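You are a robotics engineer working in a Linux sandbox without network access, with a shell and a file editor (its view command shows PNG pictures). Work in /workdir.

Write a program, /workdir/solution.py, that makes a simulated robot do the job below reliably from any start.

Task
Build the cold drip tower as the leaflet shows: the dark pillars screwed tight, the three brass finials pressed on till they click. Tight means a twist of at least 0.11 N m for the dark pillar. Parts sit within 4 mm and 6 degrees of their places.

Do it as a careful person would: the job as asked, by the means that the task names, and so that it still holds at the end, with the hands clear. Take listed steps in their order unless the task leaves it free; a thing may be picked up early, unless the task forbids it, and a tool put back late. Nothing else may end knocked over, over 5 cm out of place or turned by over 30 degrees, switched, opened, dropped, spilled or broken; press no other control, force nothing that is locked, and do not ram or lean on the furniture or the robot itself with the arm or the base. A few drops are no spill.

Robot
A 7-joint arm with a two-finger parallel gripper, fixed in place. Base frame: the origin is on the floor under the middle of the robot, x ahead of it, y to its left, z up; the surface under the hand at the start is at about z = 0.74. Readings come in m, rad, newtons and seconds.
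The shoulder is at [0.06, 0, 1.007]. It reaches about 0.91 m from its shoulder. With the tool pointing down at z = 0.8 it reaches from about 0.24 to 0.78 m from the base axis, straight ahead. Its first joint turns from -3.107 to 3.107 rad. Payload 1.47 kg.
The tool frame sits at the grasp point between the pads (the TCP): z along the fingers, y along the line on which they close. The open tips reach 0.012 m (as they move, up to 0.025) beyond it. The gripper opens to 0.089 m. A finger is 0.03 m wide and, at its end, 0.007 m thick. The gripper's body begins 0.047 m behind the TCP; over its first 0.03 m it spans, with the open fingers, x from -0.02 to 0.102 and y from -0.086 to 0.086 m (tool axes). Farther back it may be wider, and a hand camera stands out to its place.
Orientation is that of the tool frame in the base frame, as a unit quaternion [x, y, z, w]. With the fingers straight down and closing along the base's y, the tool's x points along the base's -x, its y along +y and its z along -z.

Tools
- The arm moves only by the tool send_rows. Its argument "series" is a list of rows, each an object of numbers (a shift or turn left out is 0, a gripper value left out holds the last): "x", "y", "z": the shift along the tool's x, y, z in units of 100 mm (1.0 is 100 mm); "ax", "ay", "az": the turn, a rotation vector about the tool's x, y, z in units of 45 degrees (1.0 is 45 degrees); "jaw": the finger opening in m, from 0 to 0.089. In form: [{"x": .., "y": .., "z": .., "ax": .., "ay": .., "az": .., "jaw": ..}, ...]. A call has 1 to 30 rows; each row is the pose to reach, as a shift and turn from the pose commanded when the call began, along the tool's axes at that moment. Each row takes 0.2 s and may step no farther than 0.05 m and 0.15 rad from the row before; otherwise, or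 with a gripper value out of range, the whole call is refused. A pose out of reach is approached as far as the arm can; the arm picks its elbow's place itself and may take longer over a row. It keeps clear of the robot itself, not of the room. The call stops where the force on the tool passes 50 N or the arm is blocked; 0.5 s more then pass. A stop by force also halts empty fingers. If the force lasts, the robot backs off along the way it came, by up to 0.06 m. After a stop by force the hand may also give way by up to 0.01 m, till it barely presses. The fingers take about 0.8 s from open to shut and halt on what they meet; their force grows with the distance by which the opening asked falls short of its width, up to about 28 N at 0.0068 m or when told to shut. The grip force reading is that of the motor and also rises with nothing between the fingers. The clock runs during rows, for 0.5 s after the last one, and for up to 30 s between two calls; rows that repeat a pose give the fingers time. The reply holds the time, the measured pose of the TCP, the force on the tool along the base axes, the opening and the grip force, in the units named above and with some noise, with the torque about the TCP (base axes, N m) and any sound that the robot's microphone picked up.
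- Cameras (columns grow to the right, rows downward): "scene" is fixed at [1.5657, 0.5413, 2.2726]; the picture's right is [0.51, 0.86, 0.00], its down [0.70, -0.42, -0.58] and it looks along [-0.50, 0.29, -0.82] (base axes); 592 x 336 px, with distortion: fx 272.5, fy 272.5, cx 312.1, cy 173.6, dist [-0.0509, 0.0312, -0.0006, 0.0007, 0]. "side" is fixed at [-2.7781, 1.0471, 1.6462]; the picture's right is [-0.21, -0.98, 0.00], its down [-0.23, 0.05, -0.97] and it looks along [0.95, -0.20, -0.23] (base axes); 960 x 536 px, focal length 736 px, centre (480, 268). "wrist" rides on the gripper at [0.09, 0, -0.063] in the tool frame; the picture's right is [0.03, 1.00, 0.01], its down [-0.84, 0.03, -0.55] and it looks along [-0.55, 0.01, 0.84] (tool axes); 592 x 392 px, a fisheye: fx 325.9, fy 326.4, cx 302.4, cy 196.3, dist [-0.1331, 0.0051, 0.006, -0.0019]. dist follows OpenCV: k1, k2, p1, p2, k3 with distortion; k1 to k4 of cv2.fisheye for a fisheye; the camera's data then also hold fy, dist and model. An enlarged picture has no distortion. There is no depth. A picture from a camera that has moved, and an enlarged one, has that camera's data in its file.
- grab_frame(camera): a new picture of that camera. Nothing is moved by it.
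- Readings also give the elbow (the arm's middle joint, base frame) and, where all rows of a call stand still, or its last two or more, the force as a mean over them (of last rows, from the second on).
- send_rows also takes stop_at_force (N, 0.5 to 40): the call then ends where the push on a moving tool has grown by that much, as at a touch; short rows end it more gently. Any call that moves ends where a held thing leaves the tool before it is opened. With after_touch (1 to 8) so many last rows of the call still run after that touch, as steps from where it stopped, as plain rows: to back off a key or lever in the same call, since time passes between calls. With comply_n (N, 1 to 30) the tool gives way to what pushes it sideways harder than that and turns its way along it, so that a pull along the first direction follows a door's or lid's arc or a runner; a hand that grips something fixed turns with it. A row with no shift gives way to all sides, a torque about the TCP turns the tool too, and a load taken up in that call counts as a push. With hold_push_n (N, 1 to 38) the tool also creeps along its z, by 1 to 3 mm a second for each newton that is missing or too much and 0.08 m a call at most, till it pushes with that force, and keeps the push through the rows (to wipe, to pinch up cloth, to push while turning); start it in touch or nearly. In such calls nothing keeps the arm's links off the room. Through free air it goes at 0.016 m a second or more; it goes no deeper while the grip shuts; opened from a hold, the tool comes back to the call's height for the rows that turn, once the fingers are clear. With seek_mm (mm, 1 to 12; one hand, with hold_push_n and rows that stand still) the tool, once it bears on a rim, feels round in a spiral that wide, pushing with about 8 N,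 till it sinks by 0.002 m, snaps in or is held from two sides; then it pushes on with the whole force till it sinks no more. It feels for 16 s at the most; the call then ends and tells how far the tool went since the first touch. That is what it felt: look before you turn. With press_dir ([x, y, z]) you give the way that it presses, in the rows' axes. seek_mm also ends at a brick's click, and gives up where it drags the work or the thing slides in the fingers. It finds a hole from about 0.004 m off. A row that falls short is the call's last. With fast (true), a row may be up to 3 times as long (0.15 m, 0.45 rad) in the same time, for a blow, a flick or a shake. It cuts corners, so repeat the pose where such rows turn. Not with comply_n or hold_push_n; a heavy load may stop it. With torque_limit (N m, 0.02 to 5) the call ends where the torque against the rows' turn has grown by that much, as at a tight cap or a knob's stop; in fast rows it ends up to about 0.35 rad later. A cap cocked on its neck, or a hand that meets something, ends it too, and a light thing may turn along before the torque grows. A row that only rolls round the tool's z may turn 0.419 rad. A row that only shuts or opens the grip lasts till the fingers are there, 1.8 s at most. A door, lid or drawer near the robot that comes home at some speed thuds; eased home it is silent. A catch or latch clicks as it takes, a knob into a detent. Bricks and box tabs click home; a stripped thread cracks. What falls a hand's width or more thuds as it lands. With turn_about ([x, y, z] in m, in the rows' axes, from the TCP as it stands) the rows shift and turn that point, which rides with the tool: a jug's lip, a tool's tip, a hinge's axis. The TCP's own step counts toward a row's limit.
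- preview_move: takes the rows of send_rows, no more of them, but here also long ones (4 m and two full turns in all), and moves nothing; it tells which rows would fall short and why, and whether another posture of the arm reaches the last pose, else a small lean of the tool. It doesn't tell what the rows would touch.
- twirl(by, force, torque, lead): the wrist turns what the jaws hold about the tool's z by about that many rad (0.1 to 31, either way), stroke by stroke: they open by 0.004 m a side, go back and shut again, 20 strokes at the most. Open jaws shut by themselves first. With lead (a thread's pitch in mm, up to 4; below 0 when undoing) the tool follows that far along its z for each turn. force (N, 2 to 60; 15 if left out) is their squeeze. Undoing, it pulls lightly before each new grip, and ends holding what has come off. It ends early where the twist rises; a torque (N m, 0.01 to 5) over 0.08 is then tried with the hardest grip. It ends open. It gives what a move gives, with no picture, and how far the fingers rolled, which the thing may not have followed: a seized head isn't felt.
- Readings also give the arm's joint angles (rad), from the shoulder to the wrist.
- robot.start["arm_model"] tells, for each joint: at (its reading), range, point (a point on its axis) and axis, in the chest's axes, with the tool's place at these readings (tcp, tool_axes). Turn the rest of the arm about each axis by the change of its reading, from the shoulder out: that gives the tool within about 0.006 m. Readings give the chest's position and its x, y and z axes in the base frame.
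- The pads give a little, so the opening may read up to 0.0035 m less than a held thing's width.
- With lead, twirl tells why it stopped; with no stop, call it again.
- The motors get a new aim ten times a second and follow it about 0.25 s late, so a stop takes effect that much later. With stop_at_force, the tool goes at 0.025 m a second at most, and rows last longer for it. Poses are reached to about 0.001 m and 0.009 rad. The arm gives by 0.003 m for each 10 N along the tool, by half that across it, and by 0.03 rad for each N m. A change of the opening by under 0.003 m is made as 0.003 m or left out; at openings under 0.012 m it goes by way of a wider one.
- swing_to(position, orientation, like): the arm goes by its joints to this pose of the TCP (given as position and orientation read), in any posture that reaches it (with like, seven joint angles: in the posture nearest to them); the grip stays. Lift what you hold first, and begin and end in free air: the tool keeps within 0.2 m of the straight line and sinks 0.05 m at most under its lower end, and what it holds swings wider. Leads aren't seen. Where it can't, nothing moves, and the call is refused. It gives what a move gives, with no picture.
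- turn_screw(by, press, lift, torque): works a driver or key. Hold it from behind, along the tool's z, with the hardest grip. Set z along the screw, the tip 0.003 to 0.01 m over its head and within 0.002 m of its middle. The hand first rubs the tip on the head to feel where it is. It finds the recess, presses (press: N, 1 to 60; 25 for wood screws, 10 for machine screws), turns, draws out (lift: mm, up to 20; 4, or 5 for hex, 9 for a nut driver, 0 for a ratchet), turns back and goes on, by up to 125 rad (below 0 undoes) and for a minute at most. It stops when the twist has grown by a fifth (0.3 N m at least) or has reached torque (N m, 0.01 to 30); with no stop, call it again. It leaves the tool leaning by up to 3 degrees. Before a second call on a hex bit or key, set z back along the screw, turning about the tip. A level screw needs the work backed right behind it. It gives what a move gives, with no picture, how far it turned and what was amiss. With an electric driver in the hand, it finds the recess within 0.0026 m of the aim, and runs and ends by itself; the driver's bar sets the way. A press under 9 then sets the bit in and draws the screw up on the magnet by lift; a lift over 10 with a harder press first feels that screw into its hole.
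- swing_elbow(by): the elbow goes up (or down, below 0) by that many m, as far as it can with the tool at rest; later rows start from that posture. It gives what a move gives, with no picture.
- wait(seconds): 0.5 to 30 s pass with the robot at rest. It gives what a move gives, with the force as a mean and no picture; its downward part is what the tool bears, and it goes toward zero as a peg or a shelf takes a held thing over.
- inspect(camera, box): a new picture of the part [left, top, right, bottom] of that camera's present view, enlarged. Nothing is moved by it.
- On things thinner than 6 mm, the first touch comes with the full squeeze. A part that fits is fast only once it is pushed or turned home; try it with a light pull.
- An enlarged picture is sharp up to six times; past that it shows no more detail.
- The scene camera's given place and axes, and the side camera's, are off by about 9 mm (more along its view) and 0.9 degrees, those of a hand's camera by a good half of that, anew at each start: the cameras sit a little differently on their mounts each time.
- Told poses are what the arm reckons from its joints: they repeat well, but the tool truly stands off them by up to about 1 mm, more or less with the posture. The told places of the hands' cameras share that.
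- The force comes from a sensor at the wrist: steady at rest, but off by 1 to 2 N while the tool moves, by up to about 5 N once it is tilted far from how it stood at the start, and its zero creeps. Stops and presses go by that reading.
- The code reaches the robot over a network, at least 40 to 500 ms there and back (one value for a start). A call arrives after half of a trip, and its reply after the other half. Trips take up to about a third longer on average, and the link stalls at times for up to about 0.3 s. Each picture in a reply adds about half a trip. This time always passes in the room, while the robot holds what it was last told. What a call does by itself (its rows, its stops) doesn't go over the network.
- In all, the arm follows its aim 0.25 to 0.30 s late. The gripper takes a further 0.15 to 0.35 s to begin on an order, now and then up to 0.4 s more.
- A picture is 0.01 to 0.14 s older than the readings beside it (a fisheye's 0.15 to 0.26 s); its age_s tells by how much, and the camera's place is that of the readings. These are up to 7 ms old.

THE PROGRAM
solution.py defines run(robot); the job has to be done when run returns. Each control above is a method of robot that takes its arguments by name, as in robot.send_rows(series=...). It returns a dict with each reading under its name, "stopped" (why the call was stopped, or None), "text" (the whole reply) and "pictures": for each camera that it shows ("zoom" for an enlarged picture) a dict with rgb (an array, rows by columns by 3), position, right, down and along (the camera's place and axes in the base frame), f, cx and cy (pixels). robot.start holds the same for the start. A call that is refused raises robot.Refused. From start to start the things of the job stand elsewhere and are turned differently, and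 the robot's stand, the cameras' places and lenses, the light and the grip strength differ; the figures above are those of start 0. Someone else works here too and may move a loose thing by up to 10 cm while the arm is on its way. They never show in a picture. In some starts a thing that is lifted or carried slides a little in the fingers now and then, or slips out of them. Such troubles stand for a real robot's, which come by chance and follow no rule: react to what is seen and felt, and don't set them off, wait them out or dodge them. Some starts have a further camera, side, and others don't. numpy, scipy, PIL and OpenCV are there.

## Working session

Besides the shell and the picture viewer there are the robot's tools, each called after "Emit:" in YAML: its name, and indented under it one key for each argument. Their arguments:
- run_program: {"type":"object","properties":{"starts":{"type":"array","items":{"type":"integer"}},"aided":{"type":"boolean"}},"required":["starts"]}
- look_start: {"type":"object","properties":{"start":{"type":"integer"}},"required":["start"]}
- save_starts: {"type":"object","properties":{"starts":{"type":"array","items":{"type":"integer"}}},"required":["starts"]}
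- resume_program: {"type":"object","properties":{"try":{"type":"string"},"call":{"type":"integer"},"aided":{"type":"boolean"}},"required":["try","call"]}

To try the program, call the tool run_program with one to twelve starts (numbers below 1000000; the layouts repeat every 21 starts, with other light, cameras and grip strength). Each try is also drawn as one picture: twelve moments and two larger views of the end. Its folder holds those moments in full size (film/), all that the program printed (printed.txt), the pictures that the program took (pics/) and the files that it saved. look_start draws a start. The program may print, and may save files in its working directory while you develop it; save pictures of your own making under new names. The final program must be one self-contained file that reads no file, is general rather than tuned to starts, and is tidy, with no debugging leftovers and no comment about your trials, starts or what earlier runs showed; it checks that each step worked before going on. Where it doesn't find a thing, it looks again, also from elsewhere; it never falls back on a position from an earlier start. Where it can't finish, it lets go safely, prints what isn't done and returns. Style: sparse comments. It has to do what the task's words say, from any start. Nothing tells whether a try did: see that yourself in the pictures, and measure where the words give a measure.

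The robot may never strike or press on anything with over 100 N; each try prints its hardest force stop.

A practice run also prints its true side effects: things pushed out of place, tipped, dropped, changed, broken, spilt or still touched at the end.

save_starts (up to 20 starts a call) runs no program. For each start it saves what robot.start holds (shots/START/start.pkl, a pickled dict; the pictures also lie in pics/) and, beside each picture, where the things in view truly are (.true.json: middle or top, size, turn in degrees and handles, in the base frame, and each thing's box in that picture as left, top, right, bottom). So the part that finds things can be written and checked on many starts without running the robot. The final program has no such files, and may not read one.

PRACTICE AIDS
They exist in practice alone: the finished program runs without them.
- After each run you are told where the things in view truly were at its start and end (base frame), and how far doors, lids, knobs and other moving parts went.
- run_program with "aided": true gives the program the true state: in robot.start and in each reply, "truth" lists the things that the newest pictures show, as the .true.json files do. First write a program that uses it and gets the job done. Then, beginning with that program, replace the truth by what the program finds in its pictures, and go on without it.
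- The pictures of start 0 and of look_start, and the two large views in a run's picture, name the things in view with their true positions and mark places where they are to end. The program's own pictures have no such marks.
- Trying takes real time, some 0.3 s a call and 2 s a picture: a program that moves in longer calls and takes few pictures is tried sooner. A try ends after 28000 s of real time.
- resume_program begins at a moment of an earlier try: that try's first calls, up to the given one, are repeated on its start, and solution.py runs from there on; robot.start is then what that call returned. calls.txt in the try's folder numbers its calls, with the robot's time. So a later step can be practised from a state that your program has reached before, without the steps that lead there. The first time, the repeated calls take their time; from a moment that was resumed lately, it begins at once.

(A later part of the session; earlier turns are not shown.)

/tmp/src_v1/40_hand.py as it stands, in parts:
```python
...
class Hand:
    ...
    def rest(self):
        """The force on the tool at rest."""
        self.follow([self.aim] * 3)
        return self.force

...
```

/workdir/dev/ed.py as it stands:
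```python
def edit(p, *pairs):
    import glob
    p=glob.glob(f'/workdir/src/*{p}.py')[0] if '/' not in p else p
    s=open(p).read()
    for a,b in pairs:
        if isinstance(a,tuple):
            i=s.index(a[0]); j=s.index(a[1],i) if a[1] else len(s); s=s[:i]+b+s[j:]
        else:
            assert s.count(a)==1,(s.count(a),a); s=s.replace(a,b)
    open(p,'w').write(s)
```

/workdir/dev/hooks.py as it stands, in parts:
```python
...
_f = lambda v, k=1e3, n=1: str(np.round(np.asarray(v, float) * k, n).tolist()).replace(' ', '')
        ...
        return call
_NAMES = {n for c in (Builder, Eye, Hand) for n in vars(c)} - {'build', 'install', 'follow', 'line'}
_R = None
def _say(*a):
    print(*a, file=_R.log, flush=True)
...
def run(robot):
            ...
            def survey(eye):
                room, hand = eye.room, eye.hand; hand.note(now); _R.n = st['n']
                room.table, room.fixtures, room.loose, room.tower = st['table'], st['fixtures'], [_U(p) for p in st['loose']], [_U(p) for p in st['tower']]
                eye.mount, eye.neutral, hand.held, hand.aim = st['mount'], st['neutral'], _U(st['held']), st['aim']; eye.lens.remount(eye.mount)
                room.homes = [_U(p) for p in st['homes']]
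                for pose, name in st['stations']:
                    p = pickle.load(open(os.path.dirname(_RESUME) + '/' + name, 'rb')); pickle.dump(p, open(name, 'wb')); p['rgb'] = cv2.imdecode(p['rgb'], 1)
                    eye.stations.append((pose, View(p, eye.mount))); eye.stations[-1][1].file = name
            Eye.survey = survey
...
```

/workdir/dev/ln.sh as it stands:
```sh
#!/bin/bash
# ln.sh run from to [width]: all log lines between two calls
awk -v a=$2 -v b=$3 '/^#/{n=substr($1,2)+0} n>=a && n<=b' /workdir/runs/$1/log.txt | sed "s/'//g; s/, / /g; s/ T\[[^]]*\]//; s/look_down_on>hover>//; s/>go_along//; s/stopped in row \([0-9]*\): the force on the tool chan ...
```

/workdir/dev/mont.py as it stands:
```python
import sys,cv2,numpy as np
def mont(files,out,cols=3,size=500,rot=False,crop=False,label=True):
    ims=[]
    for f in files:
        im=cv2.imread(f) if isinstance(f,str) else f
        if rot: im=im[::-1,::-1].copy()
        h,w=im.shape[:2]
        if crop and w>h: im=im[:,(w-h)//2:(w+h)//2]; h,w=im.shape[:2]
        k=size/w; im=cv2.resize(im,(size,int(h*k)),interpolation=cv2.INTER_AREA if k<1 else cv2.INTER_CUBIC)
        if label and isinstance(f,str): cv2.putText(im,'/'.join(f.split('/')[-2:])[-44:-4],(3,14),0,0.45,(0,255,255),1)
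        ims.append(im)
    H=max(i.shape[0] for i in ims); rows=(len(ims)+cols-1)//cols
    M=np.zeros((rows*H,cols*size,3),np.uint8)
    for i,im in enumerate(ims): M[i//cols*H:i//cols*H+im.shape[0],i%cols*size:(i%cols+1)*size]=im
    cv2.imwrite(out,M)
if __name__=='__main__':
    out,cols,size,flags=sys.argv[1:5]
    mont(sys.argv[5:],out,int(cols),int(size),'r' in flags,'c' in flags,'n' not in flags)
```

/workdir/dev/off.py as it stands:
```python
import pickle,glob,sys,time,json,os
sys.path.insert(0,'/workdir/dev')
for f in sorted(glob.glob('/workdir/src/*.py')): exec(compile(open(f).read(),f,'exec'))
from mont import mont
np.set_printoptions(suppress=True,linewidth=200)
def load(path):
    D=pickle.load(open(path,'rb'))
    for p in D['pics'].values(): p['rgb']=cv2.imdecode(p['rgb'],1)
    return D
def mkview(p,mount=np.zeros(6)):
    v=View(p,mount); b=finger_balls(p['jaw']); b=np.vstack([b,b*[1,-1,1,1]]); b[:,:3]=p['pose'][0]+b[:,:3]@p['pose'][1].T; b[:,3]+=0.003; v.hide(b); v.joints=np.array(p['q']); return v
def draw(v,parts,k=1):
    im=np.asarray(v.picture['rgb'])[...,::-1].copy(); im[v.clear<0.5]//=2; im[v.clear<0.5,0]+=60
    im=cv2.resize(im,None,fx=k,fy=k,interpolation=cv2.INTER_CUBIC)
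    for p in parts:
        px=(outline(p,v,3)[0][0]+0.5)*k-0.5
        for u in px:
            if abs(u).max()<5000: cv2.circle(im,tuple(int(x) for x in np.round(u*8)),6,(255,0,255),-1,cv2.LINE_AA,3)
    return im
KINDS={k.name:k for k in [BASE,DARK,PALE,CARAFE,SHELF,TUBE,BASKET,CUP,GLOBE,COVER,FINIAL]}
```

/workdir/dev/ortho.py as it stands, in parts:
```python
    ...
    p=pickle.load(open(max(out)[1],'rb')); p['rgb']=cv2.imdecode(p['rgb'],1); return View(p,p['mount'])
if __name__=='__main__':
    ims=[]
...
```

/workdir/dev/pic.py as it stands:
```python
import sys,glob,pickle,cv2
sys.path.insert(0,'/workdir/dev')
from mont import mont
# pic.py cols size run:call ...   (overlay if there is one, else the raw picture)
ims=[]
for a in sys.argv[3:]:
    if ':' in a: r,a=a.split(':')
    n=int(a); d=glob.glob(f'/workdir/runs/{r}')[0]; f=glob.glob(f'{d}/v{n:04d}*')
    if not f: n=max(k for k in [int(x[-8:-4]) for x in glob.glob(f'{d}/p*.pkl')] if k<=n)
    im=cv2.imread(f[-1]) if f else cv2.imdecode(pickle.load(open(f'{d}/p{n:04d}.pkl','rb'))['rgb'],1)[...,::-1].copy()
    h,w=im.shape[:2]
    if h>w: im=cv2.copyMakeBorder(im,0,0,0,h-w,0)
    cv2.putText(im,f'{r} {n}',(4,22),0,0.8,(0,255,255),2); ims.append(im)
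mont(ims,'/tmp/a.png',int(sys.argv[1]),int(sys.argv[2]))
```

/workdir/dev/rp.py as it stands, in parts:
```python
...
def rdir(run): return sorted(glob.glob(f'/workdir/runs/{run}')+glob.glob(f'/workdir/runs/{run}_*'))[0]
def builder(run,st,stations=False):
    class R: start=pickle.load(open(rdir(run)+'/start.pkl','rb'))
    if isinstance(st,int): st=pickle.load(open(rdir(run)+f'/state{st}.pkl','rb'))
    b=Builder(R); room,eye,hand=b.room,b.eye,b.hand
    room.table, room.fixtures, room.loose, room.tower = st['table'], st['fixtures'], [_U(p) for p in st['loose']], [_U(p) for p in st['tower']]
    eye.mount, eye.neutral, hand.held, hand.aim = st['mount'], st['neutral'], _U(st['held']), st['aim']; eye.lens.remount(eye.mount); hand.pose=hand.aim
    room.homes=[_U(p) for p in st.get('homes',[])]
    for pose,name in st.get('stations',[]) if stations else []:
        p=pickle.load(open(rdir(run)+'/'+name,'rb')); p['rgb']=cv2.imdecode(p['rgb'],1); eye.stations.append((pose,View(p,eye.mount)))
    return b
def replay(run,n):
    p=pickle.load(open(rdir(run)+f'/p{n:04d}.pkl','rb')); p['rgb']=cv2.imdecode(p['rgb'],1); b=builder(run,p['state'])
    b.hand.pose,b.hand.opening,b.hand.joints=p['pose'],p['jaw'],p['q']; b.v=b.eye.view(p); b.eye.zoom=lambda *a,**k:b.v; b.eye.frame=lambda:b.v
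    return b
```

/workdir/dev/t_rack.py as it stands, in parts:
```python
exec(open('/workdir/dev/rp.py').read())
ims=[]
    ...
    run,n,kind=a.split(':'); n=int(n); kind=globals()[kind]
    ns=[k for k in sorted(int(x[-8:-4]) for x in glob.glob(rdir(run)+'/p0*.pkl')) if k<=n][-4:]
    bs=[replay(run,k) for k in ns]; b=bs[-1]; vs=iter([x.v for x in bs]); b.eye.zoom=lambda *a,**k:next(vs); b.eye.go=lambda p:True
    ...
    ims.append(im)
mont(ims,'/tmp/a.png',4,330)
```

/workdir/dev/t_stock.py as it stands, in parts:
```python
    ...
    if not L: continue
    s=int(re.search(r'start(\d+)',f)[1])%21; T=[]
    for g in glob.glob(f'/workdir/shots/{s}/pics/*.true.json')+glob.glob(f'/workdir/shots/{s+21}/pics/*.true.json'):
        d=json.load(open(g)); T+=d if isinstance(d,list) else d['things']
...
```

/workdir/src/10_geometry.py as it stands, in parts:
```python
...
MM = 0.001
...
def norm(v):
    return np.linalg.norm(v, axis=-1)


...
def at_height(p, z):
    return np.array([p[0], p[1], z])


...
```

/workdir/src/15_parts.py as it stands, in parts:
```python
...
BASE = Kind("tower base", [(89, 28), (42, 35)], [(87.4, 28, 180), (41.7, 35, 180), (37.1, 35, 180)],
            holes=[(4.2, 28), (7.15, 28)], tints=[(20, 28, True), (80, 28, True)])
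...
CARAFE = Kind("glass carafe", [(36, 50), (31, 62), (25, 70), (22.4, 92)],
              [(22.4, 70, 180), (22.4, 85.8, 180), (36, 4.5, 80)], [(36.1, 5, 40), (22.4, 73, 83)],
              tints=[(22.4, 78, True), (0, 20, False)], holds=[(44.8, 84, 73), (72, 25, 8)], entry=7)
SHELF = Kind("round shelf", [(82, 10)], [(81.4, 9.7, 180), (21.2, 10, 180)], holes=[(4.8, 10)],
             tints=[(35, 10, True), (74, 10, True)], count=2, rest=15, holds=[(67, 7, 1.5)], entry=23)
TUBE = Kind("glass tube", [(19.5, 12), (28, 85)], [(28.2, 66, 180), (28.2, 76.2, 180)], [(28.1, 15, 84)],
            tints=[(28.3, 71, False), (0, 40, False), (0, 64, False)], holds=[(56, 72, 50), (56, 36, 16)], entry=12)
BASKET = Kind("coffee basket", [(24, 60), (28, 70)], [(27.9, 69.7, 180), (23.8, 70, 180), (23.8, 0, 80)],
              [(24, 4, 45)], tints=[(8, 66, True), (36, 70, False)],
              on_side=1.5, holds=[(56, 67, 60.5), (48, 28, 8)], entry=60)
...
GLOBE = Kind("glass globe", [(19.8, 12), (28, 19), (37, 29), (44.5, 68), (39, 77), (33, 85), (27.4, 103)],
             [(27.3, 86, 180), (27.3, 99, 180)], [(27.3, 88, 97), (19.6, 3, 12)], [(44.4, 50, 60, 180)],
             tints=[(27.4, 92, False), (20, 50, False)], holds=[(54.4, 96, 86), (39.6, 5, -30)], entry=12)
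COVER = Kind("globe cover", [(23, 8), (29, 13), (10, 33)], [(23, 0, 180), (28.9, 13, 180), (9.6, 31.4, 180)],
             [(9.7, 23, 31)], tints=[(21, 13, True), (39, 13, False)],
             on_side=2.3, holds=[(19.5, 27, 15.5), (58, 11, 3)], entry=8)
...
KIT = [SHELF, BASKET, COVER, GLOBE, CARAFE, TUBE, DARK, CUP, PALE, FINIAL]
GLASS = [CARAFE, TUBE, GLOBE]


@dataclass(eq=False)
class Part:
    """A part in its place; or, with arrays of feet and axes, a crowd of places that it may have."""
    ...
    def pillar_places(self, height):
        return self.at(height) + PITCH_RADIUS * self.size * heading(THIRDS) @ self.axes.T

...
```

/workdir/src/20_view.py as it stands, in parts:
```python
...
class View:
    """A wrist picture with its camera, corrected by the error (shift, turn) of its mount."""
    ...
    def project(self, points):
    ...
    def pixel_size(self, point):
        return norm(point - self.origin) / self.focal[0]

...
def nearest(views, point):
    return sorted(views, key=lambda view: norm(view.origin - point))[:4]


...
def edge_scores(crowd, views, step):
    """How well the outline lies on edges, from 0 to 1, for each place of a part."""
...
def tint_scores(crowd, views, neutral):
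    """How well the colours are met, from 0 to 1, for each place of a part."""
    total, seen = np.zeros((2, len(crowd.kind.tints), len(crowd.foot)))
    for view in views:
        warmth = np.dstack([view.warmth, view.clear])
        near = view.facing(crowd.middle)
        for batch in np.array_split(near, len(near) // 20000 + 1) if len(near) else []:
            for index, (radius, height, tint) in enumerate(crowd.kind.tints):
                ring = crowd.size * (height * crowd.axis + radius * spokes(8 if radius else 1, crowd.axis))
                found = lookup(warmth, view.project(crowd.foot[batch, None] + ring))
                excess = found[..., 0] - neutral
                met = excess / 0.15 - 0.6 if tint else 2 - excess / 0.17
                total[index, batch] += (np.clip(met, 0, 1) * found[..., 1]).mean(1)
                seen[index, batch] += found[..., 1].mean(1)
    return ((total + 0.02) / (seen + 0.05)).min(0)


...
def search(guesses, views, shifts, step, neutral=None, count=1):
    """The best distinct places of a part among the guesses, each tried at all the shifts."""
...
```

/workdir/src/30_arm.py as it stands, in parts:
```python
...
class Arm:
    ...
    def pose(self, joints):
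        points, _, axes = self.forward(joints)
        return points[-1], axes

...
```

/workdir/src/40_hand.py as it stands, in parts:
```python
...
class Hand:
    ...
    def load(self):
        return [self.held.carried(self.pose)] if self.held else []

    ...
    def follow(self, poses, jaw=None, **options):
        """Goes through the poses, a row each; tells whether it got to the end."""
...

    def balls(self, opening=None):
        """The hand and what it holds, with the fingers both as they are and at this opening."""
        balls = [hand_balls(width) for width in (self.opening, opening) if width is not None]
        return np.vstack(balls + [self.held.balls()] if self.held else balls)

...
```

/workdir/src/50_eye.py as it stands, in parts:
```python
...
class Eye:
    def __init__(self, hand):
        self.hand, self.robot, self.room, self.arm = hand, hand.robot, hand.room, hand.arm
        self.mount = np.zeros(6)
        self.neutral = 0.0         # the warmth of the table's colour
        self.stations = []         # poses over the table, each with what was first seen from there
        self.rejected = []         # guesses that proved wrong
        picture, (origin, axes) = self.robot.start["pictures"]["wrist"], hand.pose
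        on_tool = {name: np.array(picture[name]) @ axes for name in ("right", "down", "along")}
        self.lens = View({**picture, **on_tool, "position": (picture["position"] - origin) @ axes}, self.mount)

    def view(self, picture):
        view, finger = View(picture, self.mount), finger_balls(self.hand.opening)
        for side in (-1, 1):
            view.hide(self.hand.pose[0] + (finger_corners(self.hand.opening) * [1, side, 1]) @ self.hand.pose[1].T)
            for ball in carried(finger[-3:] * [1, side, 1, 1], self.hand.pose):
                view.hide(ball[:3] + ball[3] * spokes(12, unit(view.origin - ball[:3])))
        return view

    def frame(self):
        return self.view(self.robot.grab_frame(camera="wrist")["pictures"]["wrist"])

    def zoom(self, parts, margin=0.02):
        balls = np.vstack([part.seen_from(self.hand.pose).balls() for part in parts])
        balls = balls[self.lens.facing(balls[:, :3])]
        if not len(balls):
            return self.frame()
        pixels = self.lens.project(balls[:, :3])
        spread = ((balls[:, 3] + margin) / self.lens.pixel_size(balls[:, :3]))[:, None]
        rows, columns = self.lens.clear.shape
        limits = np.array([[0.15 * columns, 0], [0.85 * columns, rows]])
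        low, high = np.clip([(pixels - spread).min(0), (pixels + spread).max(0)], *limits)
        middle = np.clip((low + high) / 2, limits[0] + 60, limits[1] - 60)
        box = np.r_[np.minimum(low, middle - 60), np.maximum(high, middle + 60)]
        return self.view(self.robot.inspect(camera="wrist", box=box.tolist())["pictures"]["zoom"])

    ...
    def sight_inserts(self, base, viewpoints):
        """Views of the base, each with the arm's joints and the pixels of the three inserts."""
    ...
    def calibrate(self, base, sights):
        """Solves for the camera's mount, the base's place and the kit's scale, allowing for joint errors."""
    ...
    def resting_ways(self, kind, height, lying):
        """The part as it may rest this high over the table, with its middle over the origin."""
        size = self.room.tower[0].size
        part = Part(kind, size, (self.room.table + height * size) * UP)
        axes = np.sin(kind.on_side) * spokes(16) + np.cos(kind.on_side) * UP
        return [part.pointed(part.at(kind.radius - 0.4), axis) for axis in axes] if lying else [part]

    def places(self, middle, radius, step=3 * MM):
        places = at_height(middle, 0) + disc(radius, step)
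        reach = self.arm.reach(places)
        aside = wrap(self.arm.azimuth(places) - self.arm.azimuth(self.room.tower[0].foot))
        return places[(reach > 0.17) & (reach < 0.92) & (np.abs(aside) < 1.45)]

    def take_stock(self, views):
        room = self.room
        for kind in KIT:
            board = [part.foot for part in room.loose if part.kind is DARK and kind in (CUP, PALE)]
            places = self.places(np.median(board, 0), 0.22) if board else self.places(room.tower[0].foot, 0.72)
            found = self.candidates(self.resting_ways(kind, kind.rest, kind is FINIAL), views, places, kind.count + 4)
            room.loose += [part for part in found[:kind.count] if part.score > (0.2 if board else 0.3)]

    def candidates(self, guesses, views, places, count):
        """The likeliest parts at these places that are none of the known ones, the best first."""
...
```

```bash
cd /workdir && grep -h '  cal' runs/031_start20/log.txt runs/031_start16/log.txt runs/029_start7/log.txt; grep -h stock runs/031_start16/log.txt | cut -c1-330; cat > dev/t_glass.py <<'E'
exec(open('/workdir/dev/rp.py').read())
import re
def truth(run):
    s=int(re.search(r'start(\d+)',run)[1])%21; T=[]
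    for g in glob.glob(f'/workdir/shots/{s}/pics/*.true.json')+glob.glob(f'/workdir/shots/{s+21}/pics/*.true.json'):
        d=json.load(open(g)); T+=d if isinstance(d,list) else d['things']
    return T
if __name__=='__main__':
  ims=[]
  for a in sys.argv[1:]:
    run,kind=a.split(':'); kind=globals()[kind]; b=builder(run,1,True); views=[v for _,v in b.eye.stations]
    c=np.array(next(t['centre'] for t in truth(run) if t['name']==kind.name)); p=Part(kind,b.room.tower[0].size,at_height(c,b.room.table))
    print(a,'edge',edge_scores(p[None],views,2*MM),edge_scores(p[None],views,4*MM),'tint',tint_scores(p[None],views,b.eye.neutral),b.eye.neutral)
    for v in nearest(views,p.middle):
        u=(v.project(p.middle)*3).astype(int)+150; im=np.pad(draw(v,[p],3),((150,150),(150,150),(0,0))); ims.append(im[max(u[1]-140,0):u[1]+140,max(u[0]-140,0):u[0]+140])
  mont(ims,'/tmp/a.png',4,280)
E
python3 dev/t_glass.py 031_start20:CARAFE 031_start16:CARAFE 029_start7:CARAFE
```

```text
  cal 6 [-6.6,-1.4,-4.2,-24.2,-10.2,9.7] base [439.7,318.9,731.5] 0.9652
  cal 9 [-7.7,8.0,-3.7,-1.0,-7.7,11.3] base [438.0,315.8,731.8] 0.9596
  cal 6 [0.2,-1.0,1.6,3.3,-3.7,-8.3] base [361.6,-251.4,743.8] 0.9577
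  cal 11 [-1.0,-1.5,2.2,2.7,-0.4,-8.4] base [361.9,-251.8,743.6] 0.9588
  cal 6 [-1.0,5.0,-5.9,4.3,11.1,-3.9] base [546.7,-189.7,736.7] 0.9599
  cal 11 [-0.8,3.0,-6.2,-0.7,10.4,-4.6] base [547.1,-189.5,735.7] 0.9615
  stock [('shelf', 0.8, '[340.0,-30.0]'), ('shelf', 0.73, '[538.0,-35.0]'), ('basket', 0.8, '[529.0,-411.0]'), ('cover', 0.72, '[348.0,194.0]'), ('globe', 0.64, '[525.0,128.0]'), ('tube', 0.45, '[202.0,-422.0]'), ('dark', 0.71, '[419.0,-473.0]'), ('dark', 0.69, '[391.0,-585.0]'), ('dark', 0.69, '[405.0,-529.0]'), ('cup', 0.52, '
031_start20:CARAFE edge [0.43928406] [0.46669589] tint [0.53507428] 0.16062307
031_start16:CARAFE edge [0.71690731] [0.73978346] tint [0.41993403] 0.20448351
029_start7:CARAFE edge [0.57700898] [0.6098317] tint [0.49349203] 0.1044426
```

View /tmp/a.png

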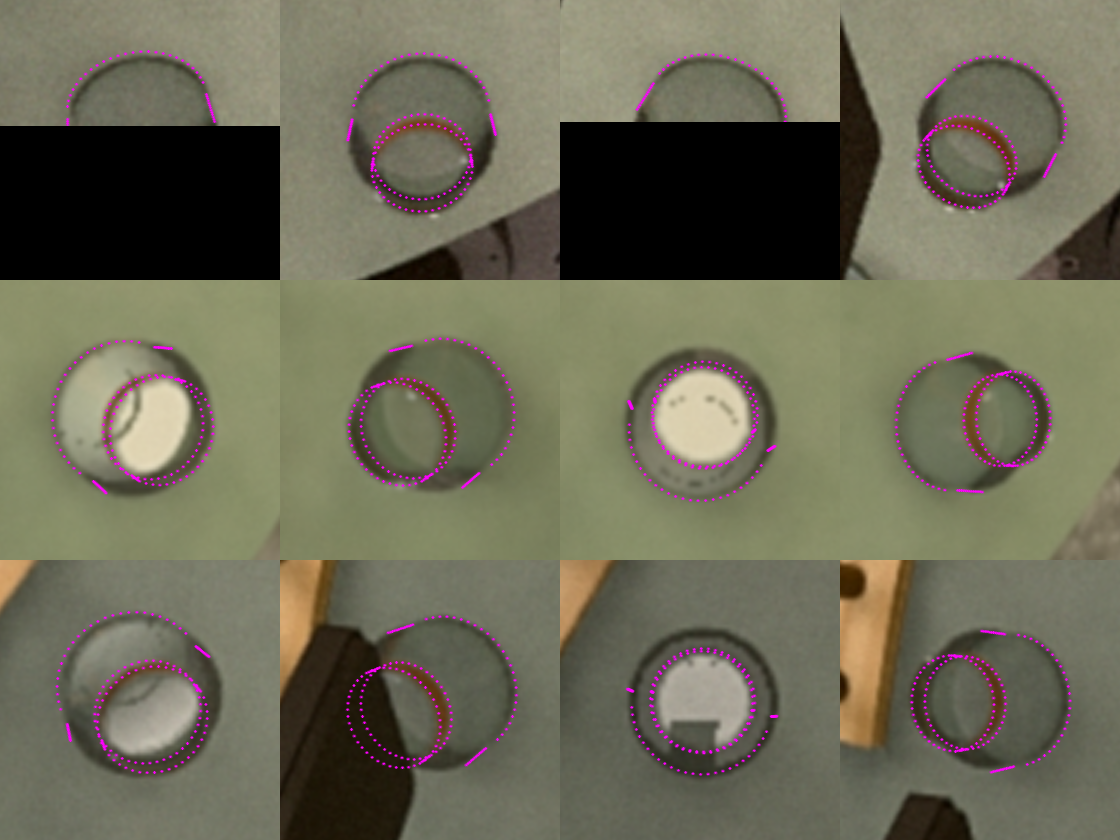

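```bash
cd /workdir && cat > dev/t_cal.py <<'E'
exec(open('/workdir/dev/t_glass.py').read().split("if __name__")[0])
def zooms(run):
    n=pickle.load(open(rdir(run)+'/state1.pkl','rb'))['n']; out=[]
    for f in sorted(glob.glob(rdir(run)+'/p0*.pkl')):
        k=int(f[-8:-4])
        if k<=n and pickle.load(open(f,'rb')).get('model')!='fisheye': out.append(k)
    return out
if __name__=='__main__':
  for run in sys.argv[1:]:
    b=builder(run,1); base=b.room.tower[0]; S=[]; ims=[]
    for k in zooms(run):
        r=replay(run,k); r.eye.go=lambda p:True; s=r.eye.sight_inserts(base,[(0.3,)]); S+=s
        im=draw(r.v,[s[0][3]] if s else [base]); 
        for u in s[0][2] if s else []: cv2.circle(im,tuple(int(x) for x in u),3,(0,255,0),-1)
        ims.append(im); print(k,s and (round(s[0][3].score,2),_f(s[0][3].foot),round(s[0][3].size*1e3,3)))
    c=b.eye.calibrate(base,S); print(_f(b.eye.mount),_f(c.foot),c.size,[t['centre'] for t in truth(run) if t['name']==BASE.name][:1])
    for v,q,px,s in S: print(_f(min((np.roll(px,k,0)-v.project(c.pillar_places(28)) for k in range(3)),key=np.linalg.norm)*v.pixel_size(c.foot),1e3,2))
    mont(ims,'/tmp/a.png',4,330)
E
python3 dev/t_cal.py 031_start20; dev/ln.sh 031_start20 20 62 130 | grep -v sweep
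```

```text
25 (np.float64(1.0), '[453.6,315.3,727.6]', np.float64(0.96))
27 (np.float64(0.97), '[452.4,313.3,726.1]', np.float64(0.96))
29 (np.float64(1.0), '[453.6,309.5,734.2]', np.float64(0.94))
31 (np.float64(1.0), '[445.2,327.0,728.5]', np.float64(0.96))
33 (np.float64(0.96), '[437.7,327.4,732.3]', np.float64(0.94))
35 (np.float64(1.0), '[440.2,303.7,729.4]', np.float64(0.96))
50 (np.float64(1.0), '[444.8,314.0,732.3]', np.float64(0.96))
54 (np.float64(1.0), '[444.4,317.3,732.3]', np.float64(0.96))
58 (np.float64(1.0), '[441.7,318.1,729.3]', np.float64(0.979))
[-7.7,8.0,-3.7,-1.0,-7.7,11.3] [438.0,315.8,731.8] 0.0009595466224155205 [[0.441, 0.316, 0.748]]
[[0.21,-0.57],[0.09,-0.96],[-0.17,-0.7]]
[[-0.13,0.75],[-0.26,0.74],[-0.45,1.0]]
[[0.43,0.82],[-0.28,0.69],[-0.08,1.24]]
[[0.32,0.55],[0.36,0.27],[0.08,0.48]]
[[0.22,-1.26],[0.34,-0.09],[1.0,-0.85]]
[[-0.82,-0.28],[-0.5,-0.22],[-0.6,-0.55]]
[[0.11,-0.72],[0.04,-0.44],[0.08,-0.65]]
[[-0.22,0.07],[-0.12,0.42],[0.02,0.18]]
[[0.06,-0.61],[-0.26,0.31],[0.56,0.17]]
#23 28s survey>sight_inserts>go>travel>swing swing_to  p[478.1,-132.8,1112.6] F[0.1,0.1,-0.3] w88.8 q[-0.3,-0.5,-0.0,2.3,0.0,0.9,-
#24 30s survey>sight_inserts>go>travel>swing swing_to  p[390.7,228.6,1100.8] F[0.0,-0.4,-0.7] w88.8 q[0.6,-0.6,0.0,2.3,0.0,1.0,-0.
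#26 32s survey>sight_inserts>go>travel>swing swing_to  p[360.0,360.2,1043.9] F[-0.1,-0.6,-0.1] w88.8 q[0.9,-0.2,0.0,2.1,-0.0,1.1,0
#28 35s survey>sight_inserts>go>travel>swing swing_to  p[507.1,180.1,1027.8] F[0.1,0.3,-0.5] w88.8 q[0.4,-0.1,0.0,2.1,0.1,1.0,-0.3
#30 39s survey>sight_inserts>go>travel>swing swing_to  p[537.3,221.8,1021.5] F[-0.5,0.5,-0.7] w88.8 q[0.2,0.3,0.0,1.6,0.5,1.5,-2.0
#32 41s survey>sight_inserts>go>travel>swing swing_to  p[444.2,336.1,1057.3] F[-0.5,0.5,-1.1] w88.8 q[0.7,0.1,0.1,1.7,-0.0,1.4,-2.
#34 47s survey>sight_inserts>go>travel>swing swing_to  p[360.7,385.1,1021.4] F[-0.1,0.3,-0.2] w88.8 q[1.1,0.2,0.1,1.7,-0.5,1.5,2.1
  cal 6 [-6.6,-1.4,-4.2,-24.2,-10.2,9.7] base [439.7,318.9,731.5] 0.9652
  stock [(shelf 0.67 [175.0,395.0]) (shelf 0.66 [318.0,523.0]) (basket 0.64 [521.0,-68.0]) (cover 0.61 [260.0,629.0]) (globe 0.47 
#48 93s survey>sight_inserts>go>travel>swing swing_to  p[386.3,316.2,944.9] F[0.0,0.3,-0.4] w88.8 q[0.8,-0.1,0.0,2.2,-0.2,0.9,1.3]
#49 94s survey>sight_inserts>go>travel 1  p[385.6,316.4,905.4] F[-0.3,0.4,-0.8] w88.8 q[0.8,-0.0,0.1,2.3,-0.3,0.8,1.3] 
#51 96s survey>sight_inserts>go>travel 2  p[385.8,315.9,977.8] F[-0.3,-0.1,-0.1] w88.8 q[0.8,-0.1,0.1,2.2,-0.2,1.0,1.3] 
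#52 98s survey>sight_inserts>go>travel>swing swing_to  p[431.0,288.6,942.7] F[-0.3,-0.1,0.1] w88.8 q[0.7,0.0,-0.1,2.1,0.0,1.0,-0.0
#53 99s survey>sight_inserts>go>travel 1  p[431.6,289.1,903.7] F[-0.3,0.0,-0.5] w88.8 q[0.7,0.1,-0.0,2.1,0.0,0.9,-0.0] 
#55 101s survey>sight_inserts>go>travel 2  p[430.9,288.7,975.1] F[-0.2,0.3,-0.4] w88.8 q[0.7,-0.0,-0.0,2.0,0.0,1.1,-0.0] 
#56 103s survey>sight_inserts>go>travel>swing swing_to  p[464.3,270.7,945.2] F[0.2,0.2,-0.5] w88.8 q[0.6,0.0,-0.1,2.1,0.2,1.0,-1.3
#57 104s survey>sight_inserts>go>travel 1  p[464.9,270.7,905.9] F[0.1,-0.1,0.2] w88.8 q[0.6,0.1,-0.1,2.2,0.3,0.8,-1.3] 
  cal 9 [-7.7,8.0,-3.7,-1.0,-7.7,11.3] base [438.0,315.8,731.8] 0.9596
STEP 1 dark pillar after call 58 cpu 65
#59 106s fetch>locate>travel 2  p[464.0,270.4,955.8] F[-0.3,0.2,-0.5] w88.8 q[0.6,0.0,-0.1,2.1,0.2,1.0,-1.3] 
#60 108s fetch>locate>travel>swing swing_to  p[601.1,84.1,946.5] F[-0.5,0.0,-0.6] w88.8 q[0.2,0.3,-0.0,1.8,0.0,1.1,-0.2] 
  confirm 61 dark (0.77 [600.6,82.5,809.1] moved [-1.1,-1.9,0.0] axis [-0.0,0.0,1.0])
#62 111s fetch>pick>grasp>hover>travel>grip 2  p[601.1,84.3,946.6] F[-0.4,0.3,-0.6] w36.5 q[0.2,0.3,-0.0,1.8,0.0,1.1,-0.2] 
```

View /tmp/a.png

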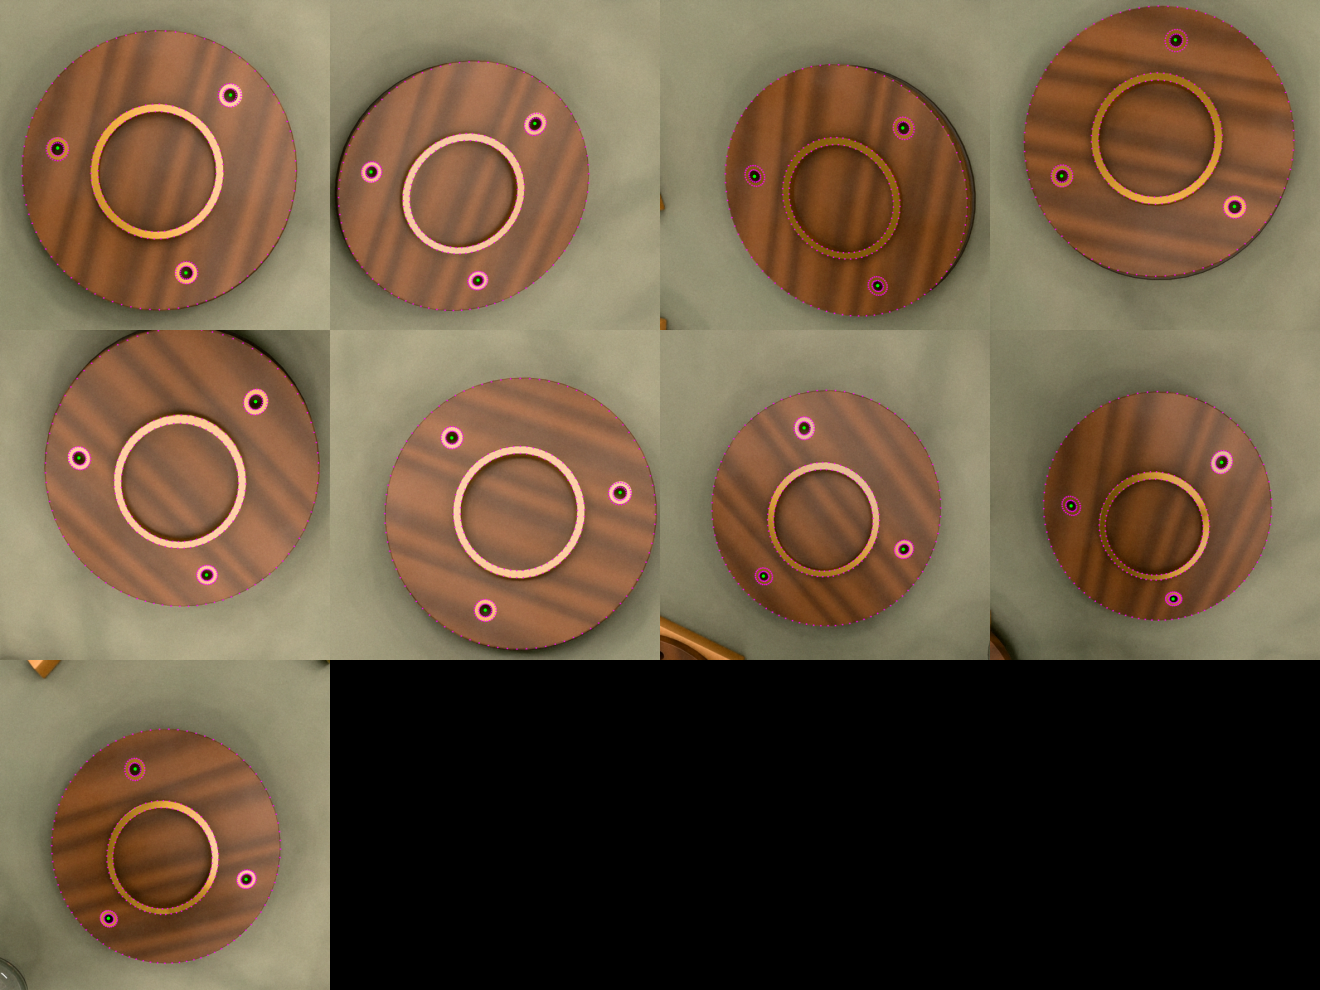

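```bash
cd /workdir && cat > /tmp/t.py <<'E'
exec(open('/workdir/dev/t_cal.py').read().split("if __name__=='__main__':\n  for run")[0])
for run in sys.argv[1:]:
    b=builder(run,1); base=b.room.tower[0]; S=[]; M=[]; A=[]
    for k in zooms(run):
        r=replay(run,k); r.eye.go=lambda p:True; s=r.eye.sight_inserts(base,[(0.3,)]); S+=s
        P=r.v.picture; M.append(norm(P['position']-r.hand.pose[0]-r.hand.pose[1]@b.eye.lens.picture['position'])); A.append(P.get('age_s'))
    c=b.eye.calibrate(base,S)
    R=[norm(min((np.roll(px,k,0)-v.project(c.pillar_places(28)) for k in range(3)),key=np.linalg.norm).mean(0))*v.pixel_size(c.foot) for v,q,px,s in S]
    T=[float(m) for m in re.findall(r'([\d.]+) s',open(rdir(run)+'/calls.txt').read())]
    print(run,'err',_f(c.foot[:2]-next(t['centre'][:2] for t in truth(run) if t['name']==BASE.name)),'res',_f(R),'moved',_f(M),'age',A[0],A[5],'dt',np.round(np.percentile(np.diff(T),3),2))
    pickle.dump([(v.picture,q,px) for v,q,px,s in S],open(f'/tmp/cal_{run}.pkl','wb'))
E
head -28 runs/031_start20/calls.txt | tail -6 | cut -c1-100; python3 /tmp/t.py 031_start20 031_start16 031_start1 030_start14 029_start7 029_start17 029_start19 029_start13 028_start5 028_start8 028_start10
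```

```text
23 28.5 s swing_to
24 30.3 s swing_to
25 30.4 s inspect
26 32.2 s swing_to
27 32.3 s inspect
28 35.0 s swing_to
031_start20 err [-3.0,-0.2] res [0.7,0.9,0.9,0.5,0.9,0.7,0.6,0.2,0.1] moved [0.5,0.6,0.4,0.4,1.8,0.3,0.6,1.0,0.7] age 0.248 0.225 dt 0.1
031_start16 err [-0.1,0.2] res [0.1,0.2,0.2,0.0,0.3,0.2,0.1,0.1,0.1,0.4,0.3] moved [0.3,0.4,0.2,0.3,0.6,0.3,0.4,0.2,0.1,0.4,0.2] age 0.228 0.237 dt 0.2
031_start1 err [0.4,0.1] res [0.1,0.1,0.2,0.1,0.2,0.2,0.2,0.1,0.3,0.1,0.0] moved [1.1,0.6,0.3,0.7,0.8,0.4,0.5,0.4,0.6,0.5,0.8] age 0.184 0.207 dt 0.2
030_start14 err [-0.4,0.8] res [0.0,0.0,0.0,0.0,0.0,0.1,0.1,0.1,0.2,0.3,0.1] moved [0.2,0.3,0.3,0.3,0.4,0.4,0.2,0.7,0.3,0.7,0.2] age 0.252 0.24 dt 0.21
029_start7 err [-0.9,-0.5] res [0.2,0.3,0.4,0.0,0.4,0.2,0.2,0.3,0.5,0.1,0.4] moved [0.4,0.5,0.6,0.3,0.4,0.4,0.5,0.4,0.7,0.1,0.2] age 0.226 0.23 dt 0.1
029_start17 err [1.7,1.2] res [0.1,0.5,0.5,0.2,1.3,0.6,0.4,0.7,0.6,0.5,0.4] moved [0.7,0.5,0.8,0.5,0.4,0.3,0.7,0.5,0.8,0.3,0.1] age 0.206 0.232 dt 0.0
029_start19 err [1.0,-0.5] res [0.3,0.3,0.2,0.2,0.3,0.2,0.1,0.1,0.2,0.3,0.3] moved [0.3,0.3,0.3,0.9,0.5,0.6,0.9,1.0,0.2,0.5,0.6] age 0.217 0.231 dt 0.0
029_start13 err [-0.3,0.6] res [0.6,0.6,0.5,0.4,0.3,0.3,0.2,0.2,0.2,0.3,0.3] moved [1.4,0.6,0.8,0.2,0.2,0.2,0.2,0.2,0.5,0.5,0.6] age 0.183 0.195 dt 0.1
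028_start5 err [0.2,-0.7] res [0.1,0.0,0.1,0.1,0.1,0.1,0.1,0.3,0.1,0.2,0.2] moved [1.1,0.6,0.4,0.2,1.1,0.3,1.6,0.4,0.5,0.4,0.7] age 0.215 0.215 dt 0.3
028_start8 err [0.3,0.6] res [0.4,0.2,0.2,0.2,0.1,0.3,0.6,0.4,0.2,0.4,0.8] moved [0.2,0.4,0.2,0.3,0.4,0.2,0.4,0.2,0.6,0.5,0.4] age 0.194 0.196 dt 0.1
028_start10 err [0.9,1.8] res [0.5,0.3,0.3,0.3,0.3,0.1,0.1,0.3,0.6,0.2,0.3] moved [0.5,0.9,0.4,0.3,0.6,0.4,0.6,0.6,0.4,0.4,0.7] age 0.257 0.258 dt 0.1
```

```bash
cd /workdir && cat > /tmp/e.py <<'E'
exec(open('/workdir/dev/ed.py').read())
edit('hand',
('''    def balls(self, opening=None):
''','''    def rest(self):
        """Lets the arm come to a standstill, since pictures are older than the readings."""
        self.follow([self.aim])

    def balls(self, opening=None):
'''))
edit('eye',
('''    def frame(self):
''','''    def frame(self):
        self.hand.rest()
'''),
('''        return self.view(self.robot.inspect(''','''        self.hand.rest()
        return self.view(self.robot.inspect('''))
edit('view',
('''                met = excess / 0.15 - 0.6 if tint else 2 - excess / 0.17
                total[index, batch] += (np.clip(met, 0, 1) * found[..., 1]).mean(1)
''','''                met = np.clip(excess / 0.15 - 0.6 if tint else 2 - excess / 0.17, 0, 1)
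                total[index, batch] += (met * found[..., 1]).mean(1) / (BAND_SHOWN if tint and crowd.kind in GLASS else 1)
'''))
edit('parts',
('''GLASS = [CARAFE, TUBE, GLOBE]
''','''GLASS = [CARAFE, TUBE, GLOBE]
BAND_SHOWN = 0.6                                 # the share of a band round a glass that shows its colour
'''))
E
python3 /tmp/e.py; cat > dev/t_margin.py <<'E'
exec(open('/workdir/dev/t_glass.py').read().split("if __name__")[0])
for run in sys.argv[1:]:
    b=builder(run,1,True); views=[v for _,v in b.eye.stations]; b.room.loose=[]; old=b.eye.candidates; out=[]
    def cand(g,*a):
        f=old(g,*a); k=g[0].kind; s=[round(p.score*100) for p in f]+[0]*4; out.append(f"{k.name.split()[0 if 'pillar' in k.name else -1][:3]} {s[k.count-1]}/{s[k.count]}{'!' if s[k.count-1]-s[k.count]<12 else ''}"); return f
    b.eye.candidates=cand; b.eye.take_stock(views); print(run,*out,flush=True)
E
R=$(ls runs | grep -E '^0(2[6-9]|3)' | while read r; do [ -f runs/$r/state1.pkl ] && echo $r; done); export OMP_NUM_THREADS=1; time (echo $R | xargs -n 10 -P 2 python3 dev/t_margin.py)
```

```text
026_start15 she 56/9 bas 55/33 cov 61/40 glo 47/20 car 78/27 tub 39/19 dar 64/34 cup 60/15 pal 57/16 fin 58/53!
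029_start13 she 48/16 bas 45/31 cov 76/44 glo 56/23 car 32/25! tub 51/19 dar 65/38 cup 58/12 pal 52/22 fin 49/49!
029_start14 she 65/12 bas 78/31 cov 56/44 glo 70/29 car 67/20 tub 45/19 dar 72/34 cup 63/15 pal 58/18 fin 83/42
026_start18 she 57/14 bas 51/42! cov 50/35 glo 64/21 car 49/22 tub 41/29 dar 59/29 cup 57/13 pal 47/21 fin 47/31
029_start17 she 57/15 bas 69/34 cov 73/31 glo 48/21 car 61/31 tub 42/20 dar 44/28 cup 58/15 pal 45/15 fin 67/62!
026_start2 she 56/12 bas 59/38 cov 77/27 glo 56/22 car 54/38 tub 29/28! dar 68/42 cup 53/13 pal 38/17 fin 53/52!
029_start19 she 61/11 bas 52/31 cov 69/35 glo 52/19 car 47/29 tub 44/29 dar 61/49 cup 59/12 pal 41/19 fin 61/53!
026_start4 she 65/11 bas 80/36 cov 77/38 glo 58/18 car 44/15 tub 37/22 dar 70/32 cup 53/12 pal 51/18 fin 45/34!
028_start10 she 54/11 bas 56/42 cov 72/43 glo 38/20 car 55/50! tub 45/19 dar 43/29 cup 54/15 pal 43/15 fin 76/51
029_start7 she 52/12 bas 61/36 cov 73/40 glo 43/27 car 50/35 tub 53/29 dar 64/30 cup 53/12 pal 50/18 fin 37/35!
030_start14 she 66/10 bas 78/33 cov 57/42 glo 69/28 car 67/22 tub 43/19 dar 72/34 cup 63/16 pal 58/17 fin 83/40
028_start11 she 51/15 bas 65/43 cov 71/43 glo 43/24 car 64/35 tub 38/21 dar 70/49 cup 56/13 pal 43/19 fin 68/36
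028_start12 she 62/14 bas 77/37 cov 53/36 glo 41/23 car 56/17 tub 39/23 dar 72/30 cup 57/17 pal 52/18 fin 40/36!
031_start1 she 55/16 bas 52/38 cov 75/29 glo 44/31 car 47/22 tub 56/23 dar 63/39 cup 53/16 pal 35/21 fin 54/33
028_start14 she 66/10 bas 78/31 cov 59/44 glo 69/26 car 69/21 tub 46/20 dar 71/33 cup 64/16 pal 59/19 fin 82/43
031_start16 she 65/14 bas 81/39 cov 49/31 glo 61/31 car 71/13 tub 38/33! dar 68/45 cup 52/13 pal 41/20 fin 57/35
031_start20 she 55/13 bas 60/36 cov 63/45 glo 59/25 car 26/25! tub 55/20 dar 50/30 cup 51/16 pal 44/16 fin 53/52!
028_start5 she 51/17 bas 48/34 cov 78/33 glo 67/26 car 69/21 tub 29/24! dar 57/41 cup 53/11 pal 32/13 fin 65/38
Still running in the background as job /tmp/bash_jobs.1000/686366343c50 (pid 8701).
```

```bash
cd /workdir && kill -- -8701 2>/dev/null; cat > /tmp/e.py <<'E'
exec(open('/workdir/dev/ed.py').read())
edit('/workdir/dev/rp.py',("eye.stations.append((pose,View(p,eye.mount)))\n","hand.pose,hand.opening=p['pose'],p['jaw']; eye.stations.append((pose,eye.view(p))); hand.pose=hand.aim\n"))
edit('/workdir/dev/hooks.py',("eye.stations.append((pose, View(p, eye.mount)));","keep = hand.pose, hand.opening; hand.pose, hand.opening = p['pose'], p['jaw']; eye.stations.append((pose, _plain(eye, p))); hand.pose, hand.opening = keep;"),
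("_R = None\n","_R = None; _plain = Eye.view\n"),
("- {'build', 'install', 'follow', 'line'}","- {'build', 'install', 'follow', 'line'}"))
E
python3 /tmp/e.py; R=$(ls runs | grep -E '^0(2[6-9]|31)' | grep -v 028_start14| while read r; do [ -f runs/$r/state1.pkl ] && echo $r; done); export OMP_NUM_THREADS=1; time (echo $R | xargs -n 9 -P 2 python3 dev/t_margin.py)
```

```text
029_start13 she 71/16 bas 70/31 cov 76/44 glo 66/23 car 40/32! tub 52/22 dar 65/38 cup 58/12 pal 52/22 fin 72/49
026_start15 she 78/9 bas 81/33 cov 75/40 glo 66/23 car 78/27 tub 57/19 dar 72/34 cup 60/14 pal 57/18 fin 63/53!
029_start14 she 73/12 bas 78/31 cov 62/44 glo 70/32 car 75/20 tub 54/20 dar 72/34 cup 63/16 pal 58/18 fin 83/42
026_start18 she 69/14 bas 70/42 cov 74/35 glo 64/24 car 57/22 tub 54/24 dar 59/29 cup 57/13 pal 47/21 fin 58/47!
029_start17 she 76/14 bas 69/34 cov 73/31 glo 60/22 car 61/31 tub 53/20 dar 63/28 cup 58/14 pal 45/16 fin 67/62!
026_start2 she 72/12 bas 75/38 cov 77/27 glo 62/27 car 67/38 tub 46/28 dar 70/42 cup 53/13 pal 38/17 fin 53/52!
029_start19 she 73/11 bas 75/31 cov 69/35 glo 64/34 car 76/29 tub 55/29 dar 61/49 cup 59/12 pal 41/19 fin 61/53!
026_start4 she 77/10 bas 80/36 cov 77/38 glo 73/30 car 67/15 tub 50/22 dar 71/32 cup 53/11 pal 51/19 fin 77/32
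028_start10 she 82/11 bas 75/42 cov 72/43 glo 70/24 car 66/50 tub 49/19 dar 68/29 cup 54/23 pal 47/16 fin 81/51
029_start7 she 70/11 bas 67/36 cov 73/40 glo 59/32 car 58/35 tub 58/29 dar 64/30 cup 53/12 pal 50/18 fin 66/37
028_start11 she 78/15 bas 68/43 cov 78/43 glo 71/26 car 72/35 tub 51/19 dar 70/49 cup 56/14 pal 43/19 fin 68/36
031_start1 she 72/16 bas 65/38 cov 75/29 glo 70/31 car 63/22 tub 56/23 dar 66/39 cup 53/16 pal 35/21 fin 54/35
031_start16 she 72/14 bas 81/39 cov 69/31 glo 61/31 car 71/17 tub 45/33 dar 68/45 cup 52/15 pal 41/20 fin 60/35
028_start12 she 76/14 bas 81/37 cov 71/36 glo 61/27 car 66/18 tub 59/17 dar 72/30 cup 57/17 pal 52/18 fin 84/39
031_start20 she 71/13 bas 72/36 cov 63/45 glo 63/31 car 57/26 tub 55/24 dar 60/30 cup 51/12 pal 44/16 fin 53/52!
028_start5 she 76/17 bas 74/34 cov 78/33 glo 67/26 car 69/21 tub 47/24 dar 67/43 cup 53/14 pal 36/15 fin 65/38
028_start8 she 74/9 bas 65/33 cov 69/32 glo 59/29 car 67/31 tub 50/18 dar 65/36 cup 56/15 pal 51/19 fin 75/52
real	8m35.345s
user	13m41.806s
sys	0m5.409s
```

```bash
cd /workdir && python3 dev/t_glass.py 029_start13:CARAFE 031_start16:TUBE
```

```text
029_start13:CARAFE edge [0.5737043] [0.59821455] tint [0.25185185] 0.16524935
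031_start16:TUBE edge [0.41731406] [0.42974515] tint [0.98066691] 0.20448351
```

View /tmp/a.png

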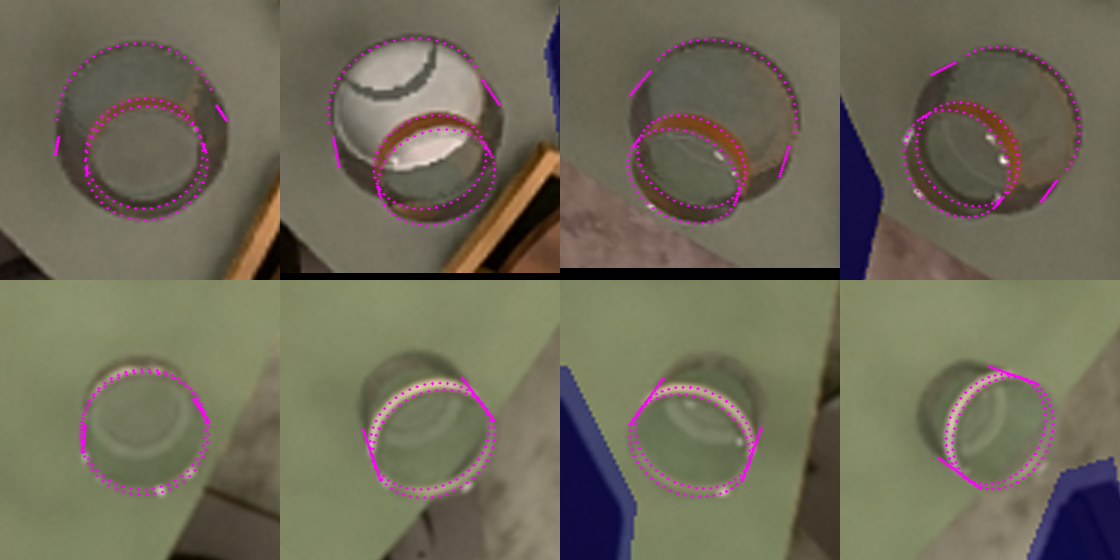

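```bash
cd /workdir && sed -i 's/tints=\[(22.4, 78, True), (0, 20, False)\]/tints=[(22.4, 78, True), (22, 10, False)]/' src/15_parts.py && cat > /tmp/t.py <<'E'
exec(open('/workdir/dev/t_glass.py').read().split("if __name__")[0])
for run in sys.argv[1:]:
    b=builder(run,1,True); views=[v for _,v in b.eye.stations]; b.room.loose=[p for p in b.room.loose if p.kind in (SHELF,BASKET,COVER,GLOBE)]
    f=b.eye.candidates(b.eye.resting_ways(CARAFE,0,False),views,b.eye.places(b.room.tower[0].foot,0.72),5); print(run[4:],[round(p.score*100) for p in f[:2]],end='; ',flush=True)
E
R=$(ls runs | grep -E '^0(2[6-9]|31)' | grep -v 028_start14| while read r; do [ -f runs/$r/state1.pkl ] && echo $r; done); export OMP_NUM_THREADS=1; echo $R | xargs -n 9 -P 2 python3 /tmp/t.py; echo; python3 dev/pic.py 4 330 031_start1:123 155 229 297 330 519 580 670
```

```text
start15 [78, 25]; start13 [62, 32]; start18 [57, 22]; start14 [75, 20]; start17 [61, 31]; start2 [67, 38]; start19 [76, 29]; start4 [67, 17]; start10 [66, 50]; start7 [60, 35]; start1 [63, 22]; start11 [72, 35]; start16 [71, 19]; start12 [66, 22]; start20 [68, 25]; start5 [69, 21]; start8 [71, 30]; 
```

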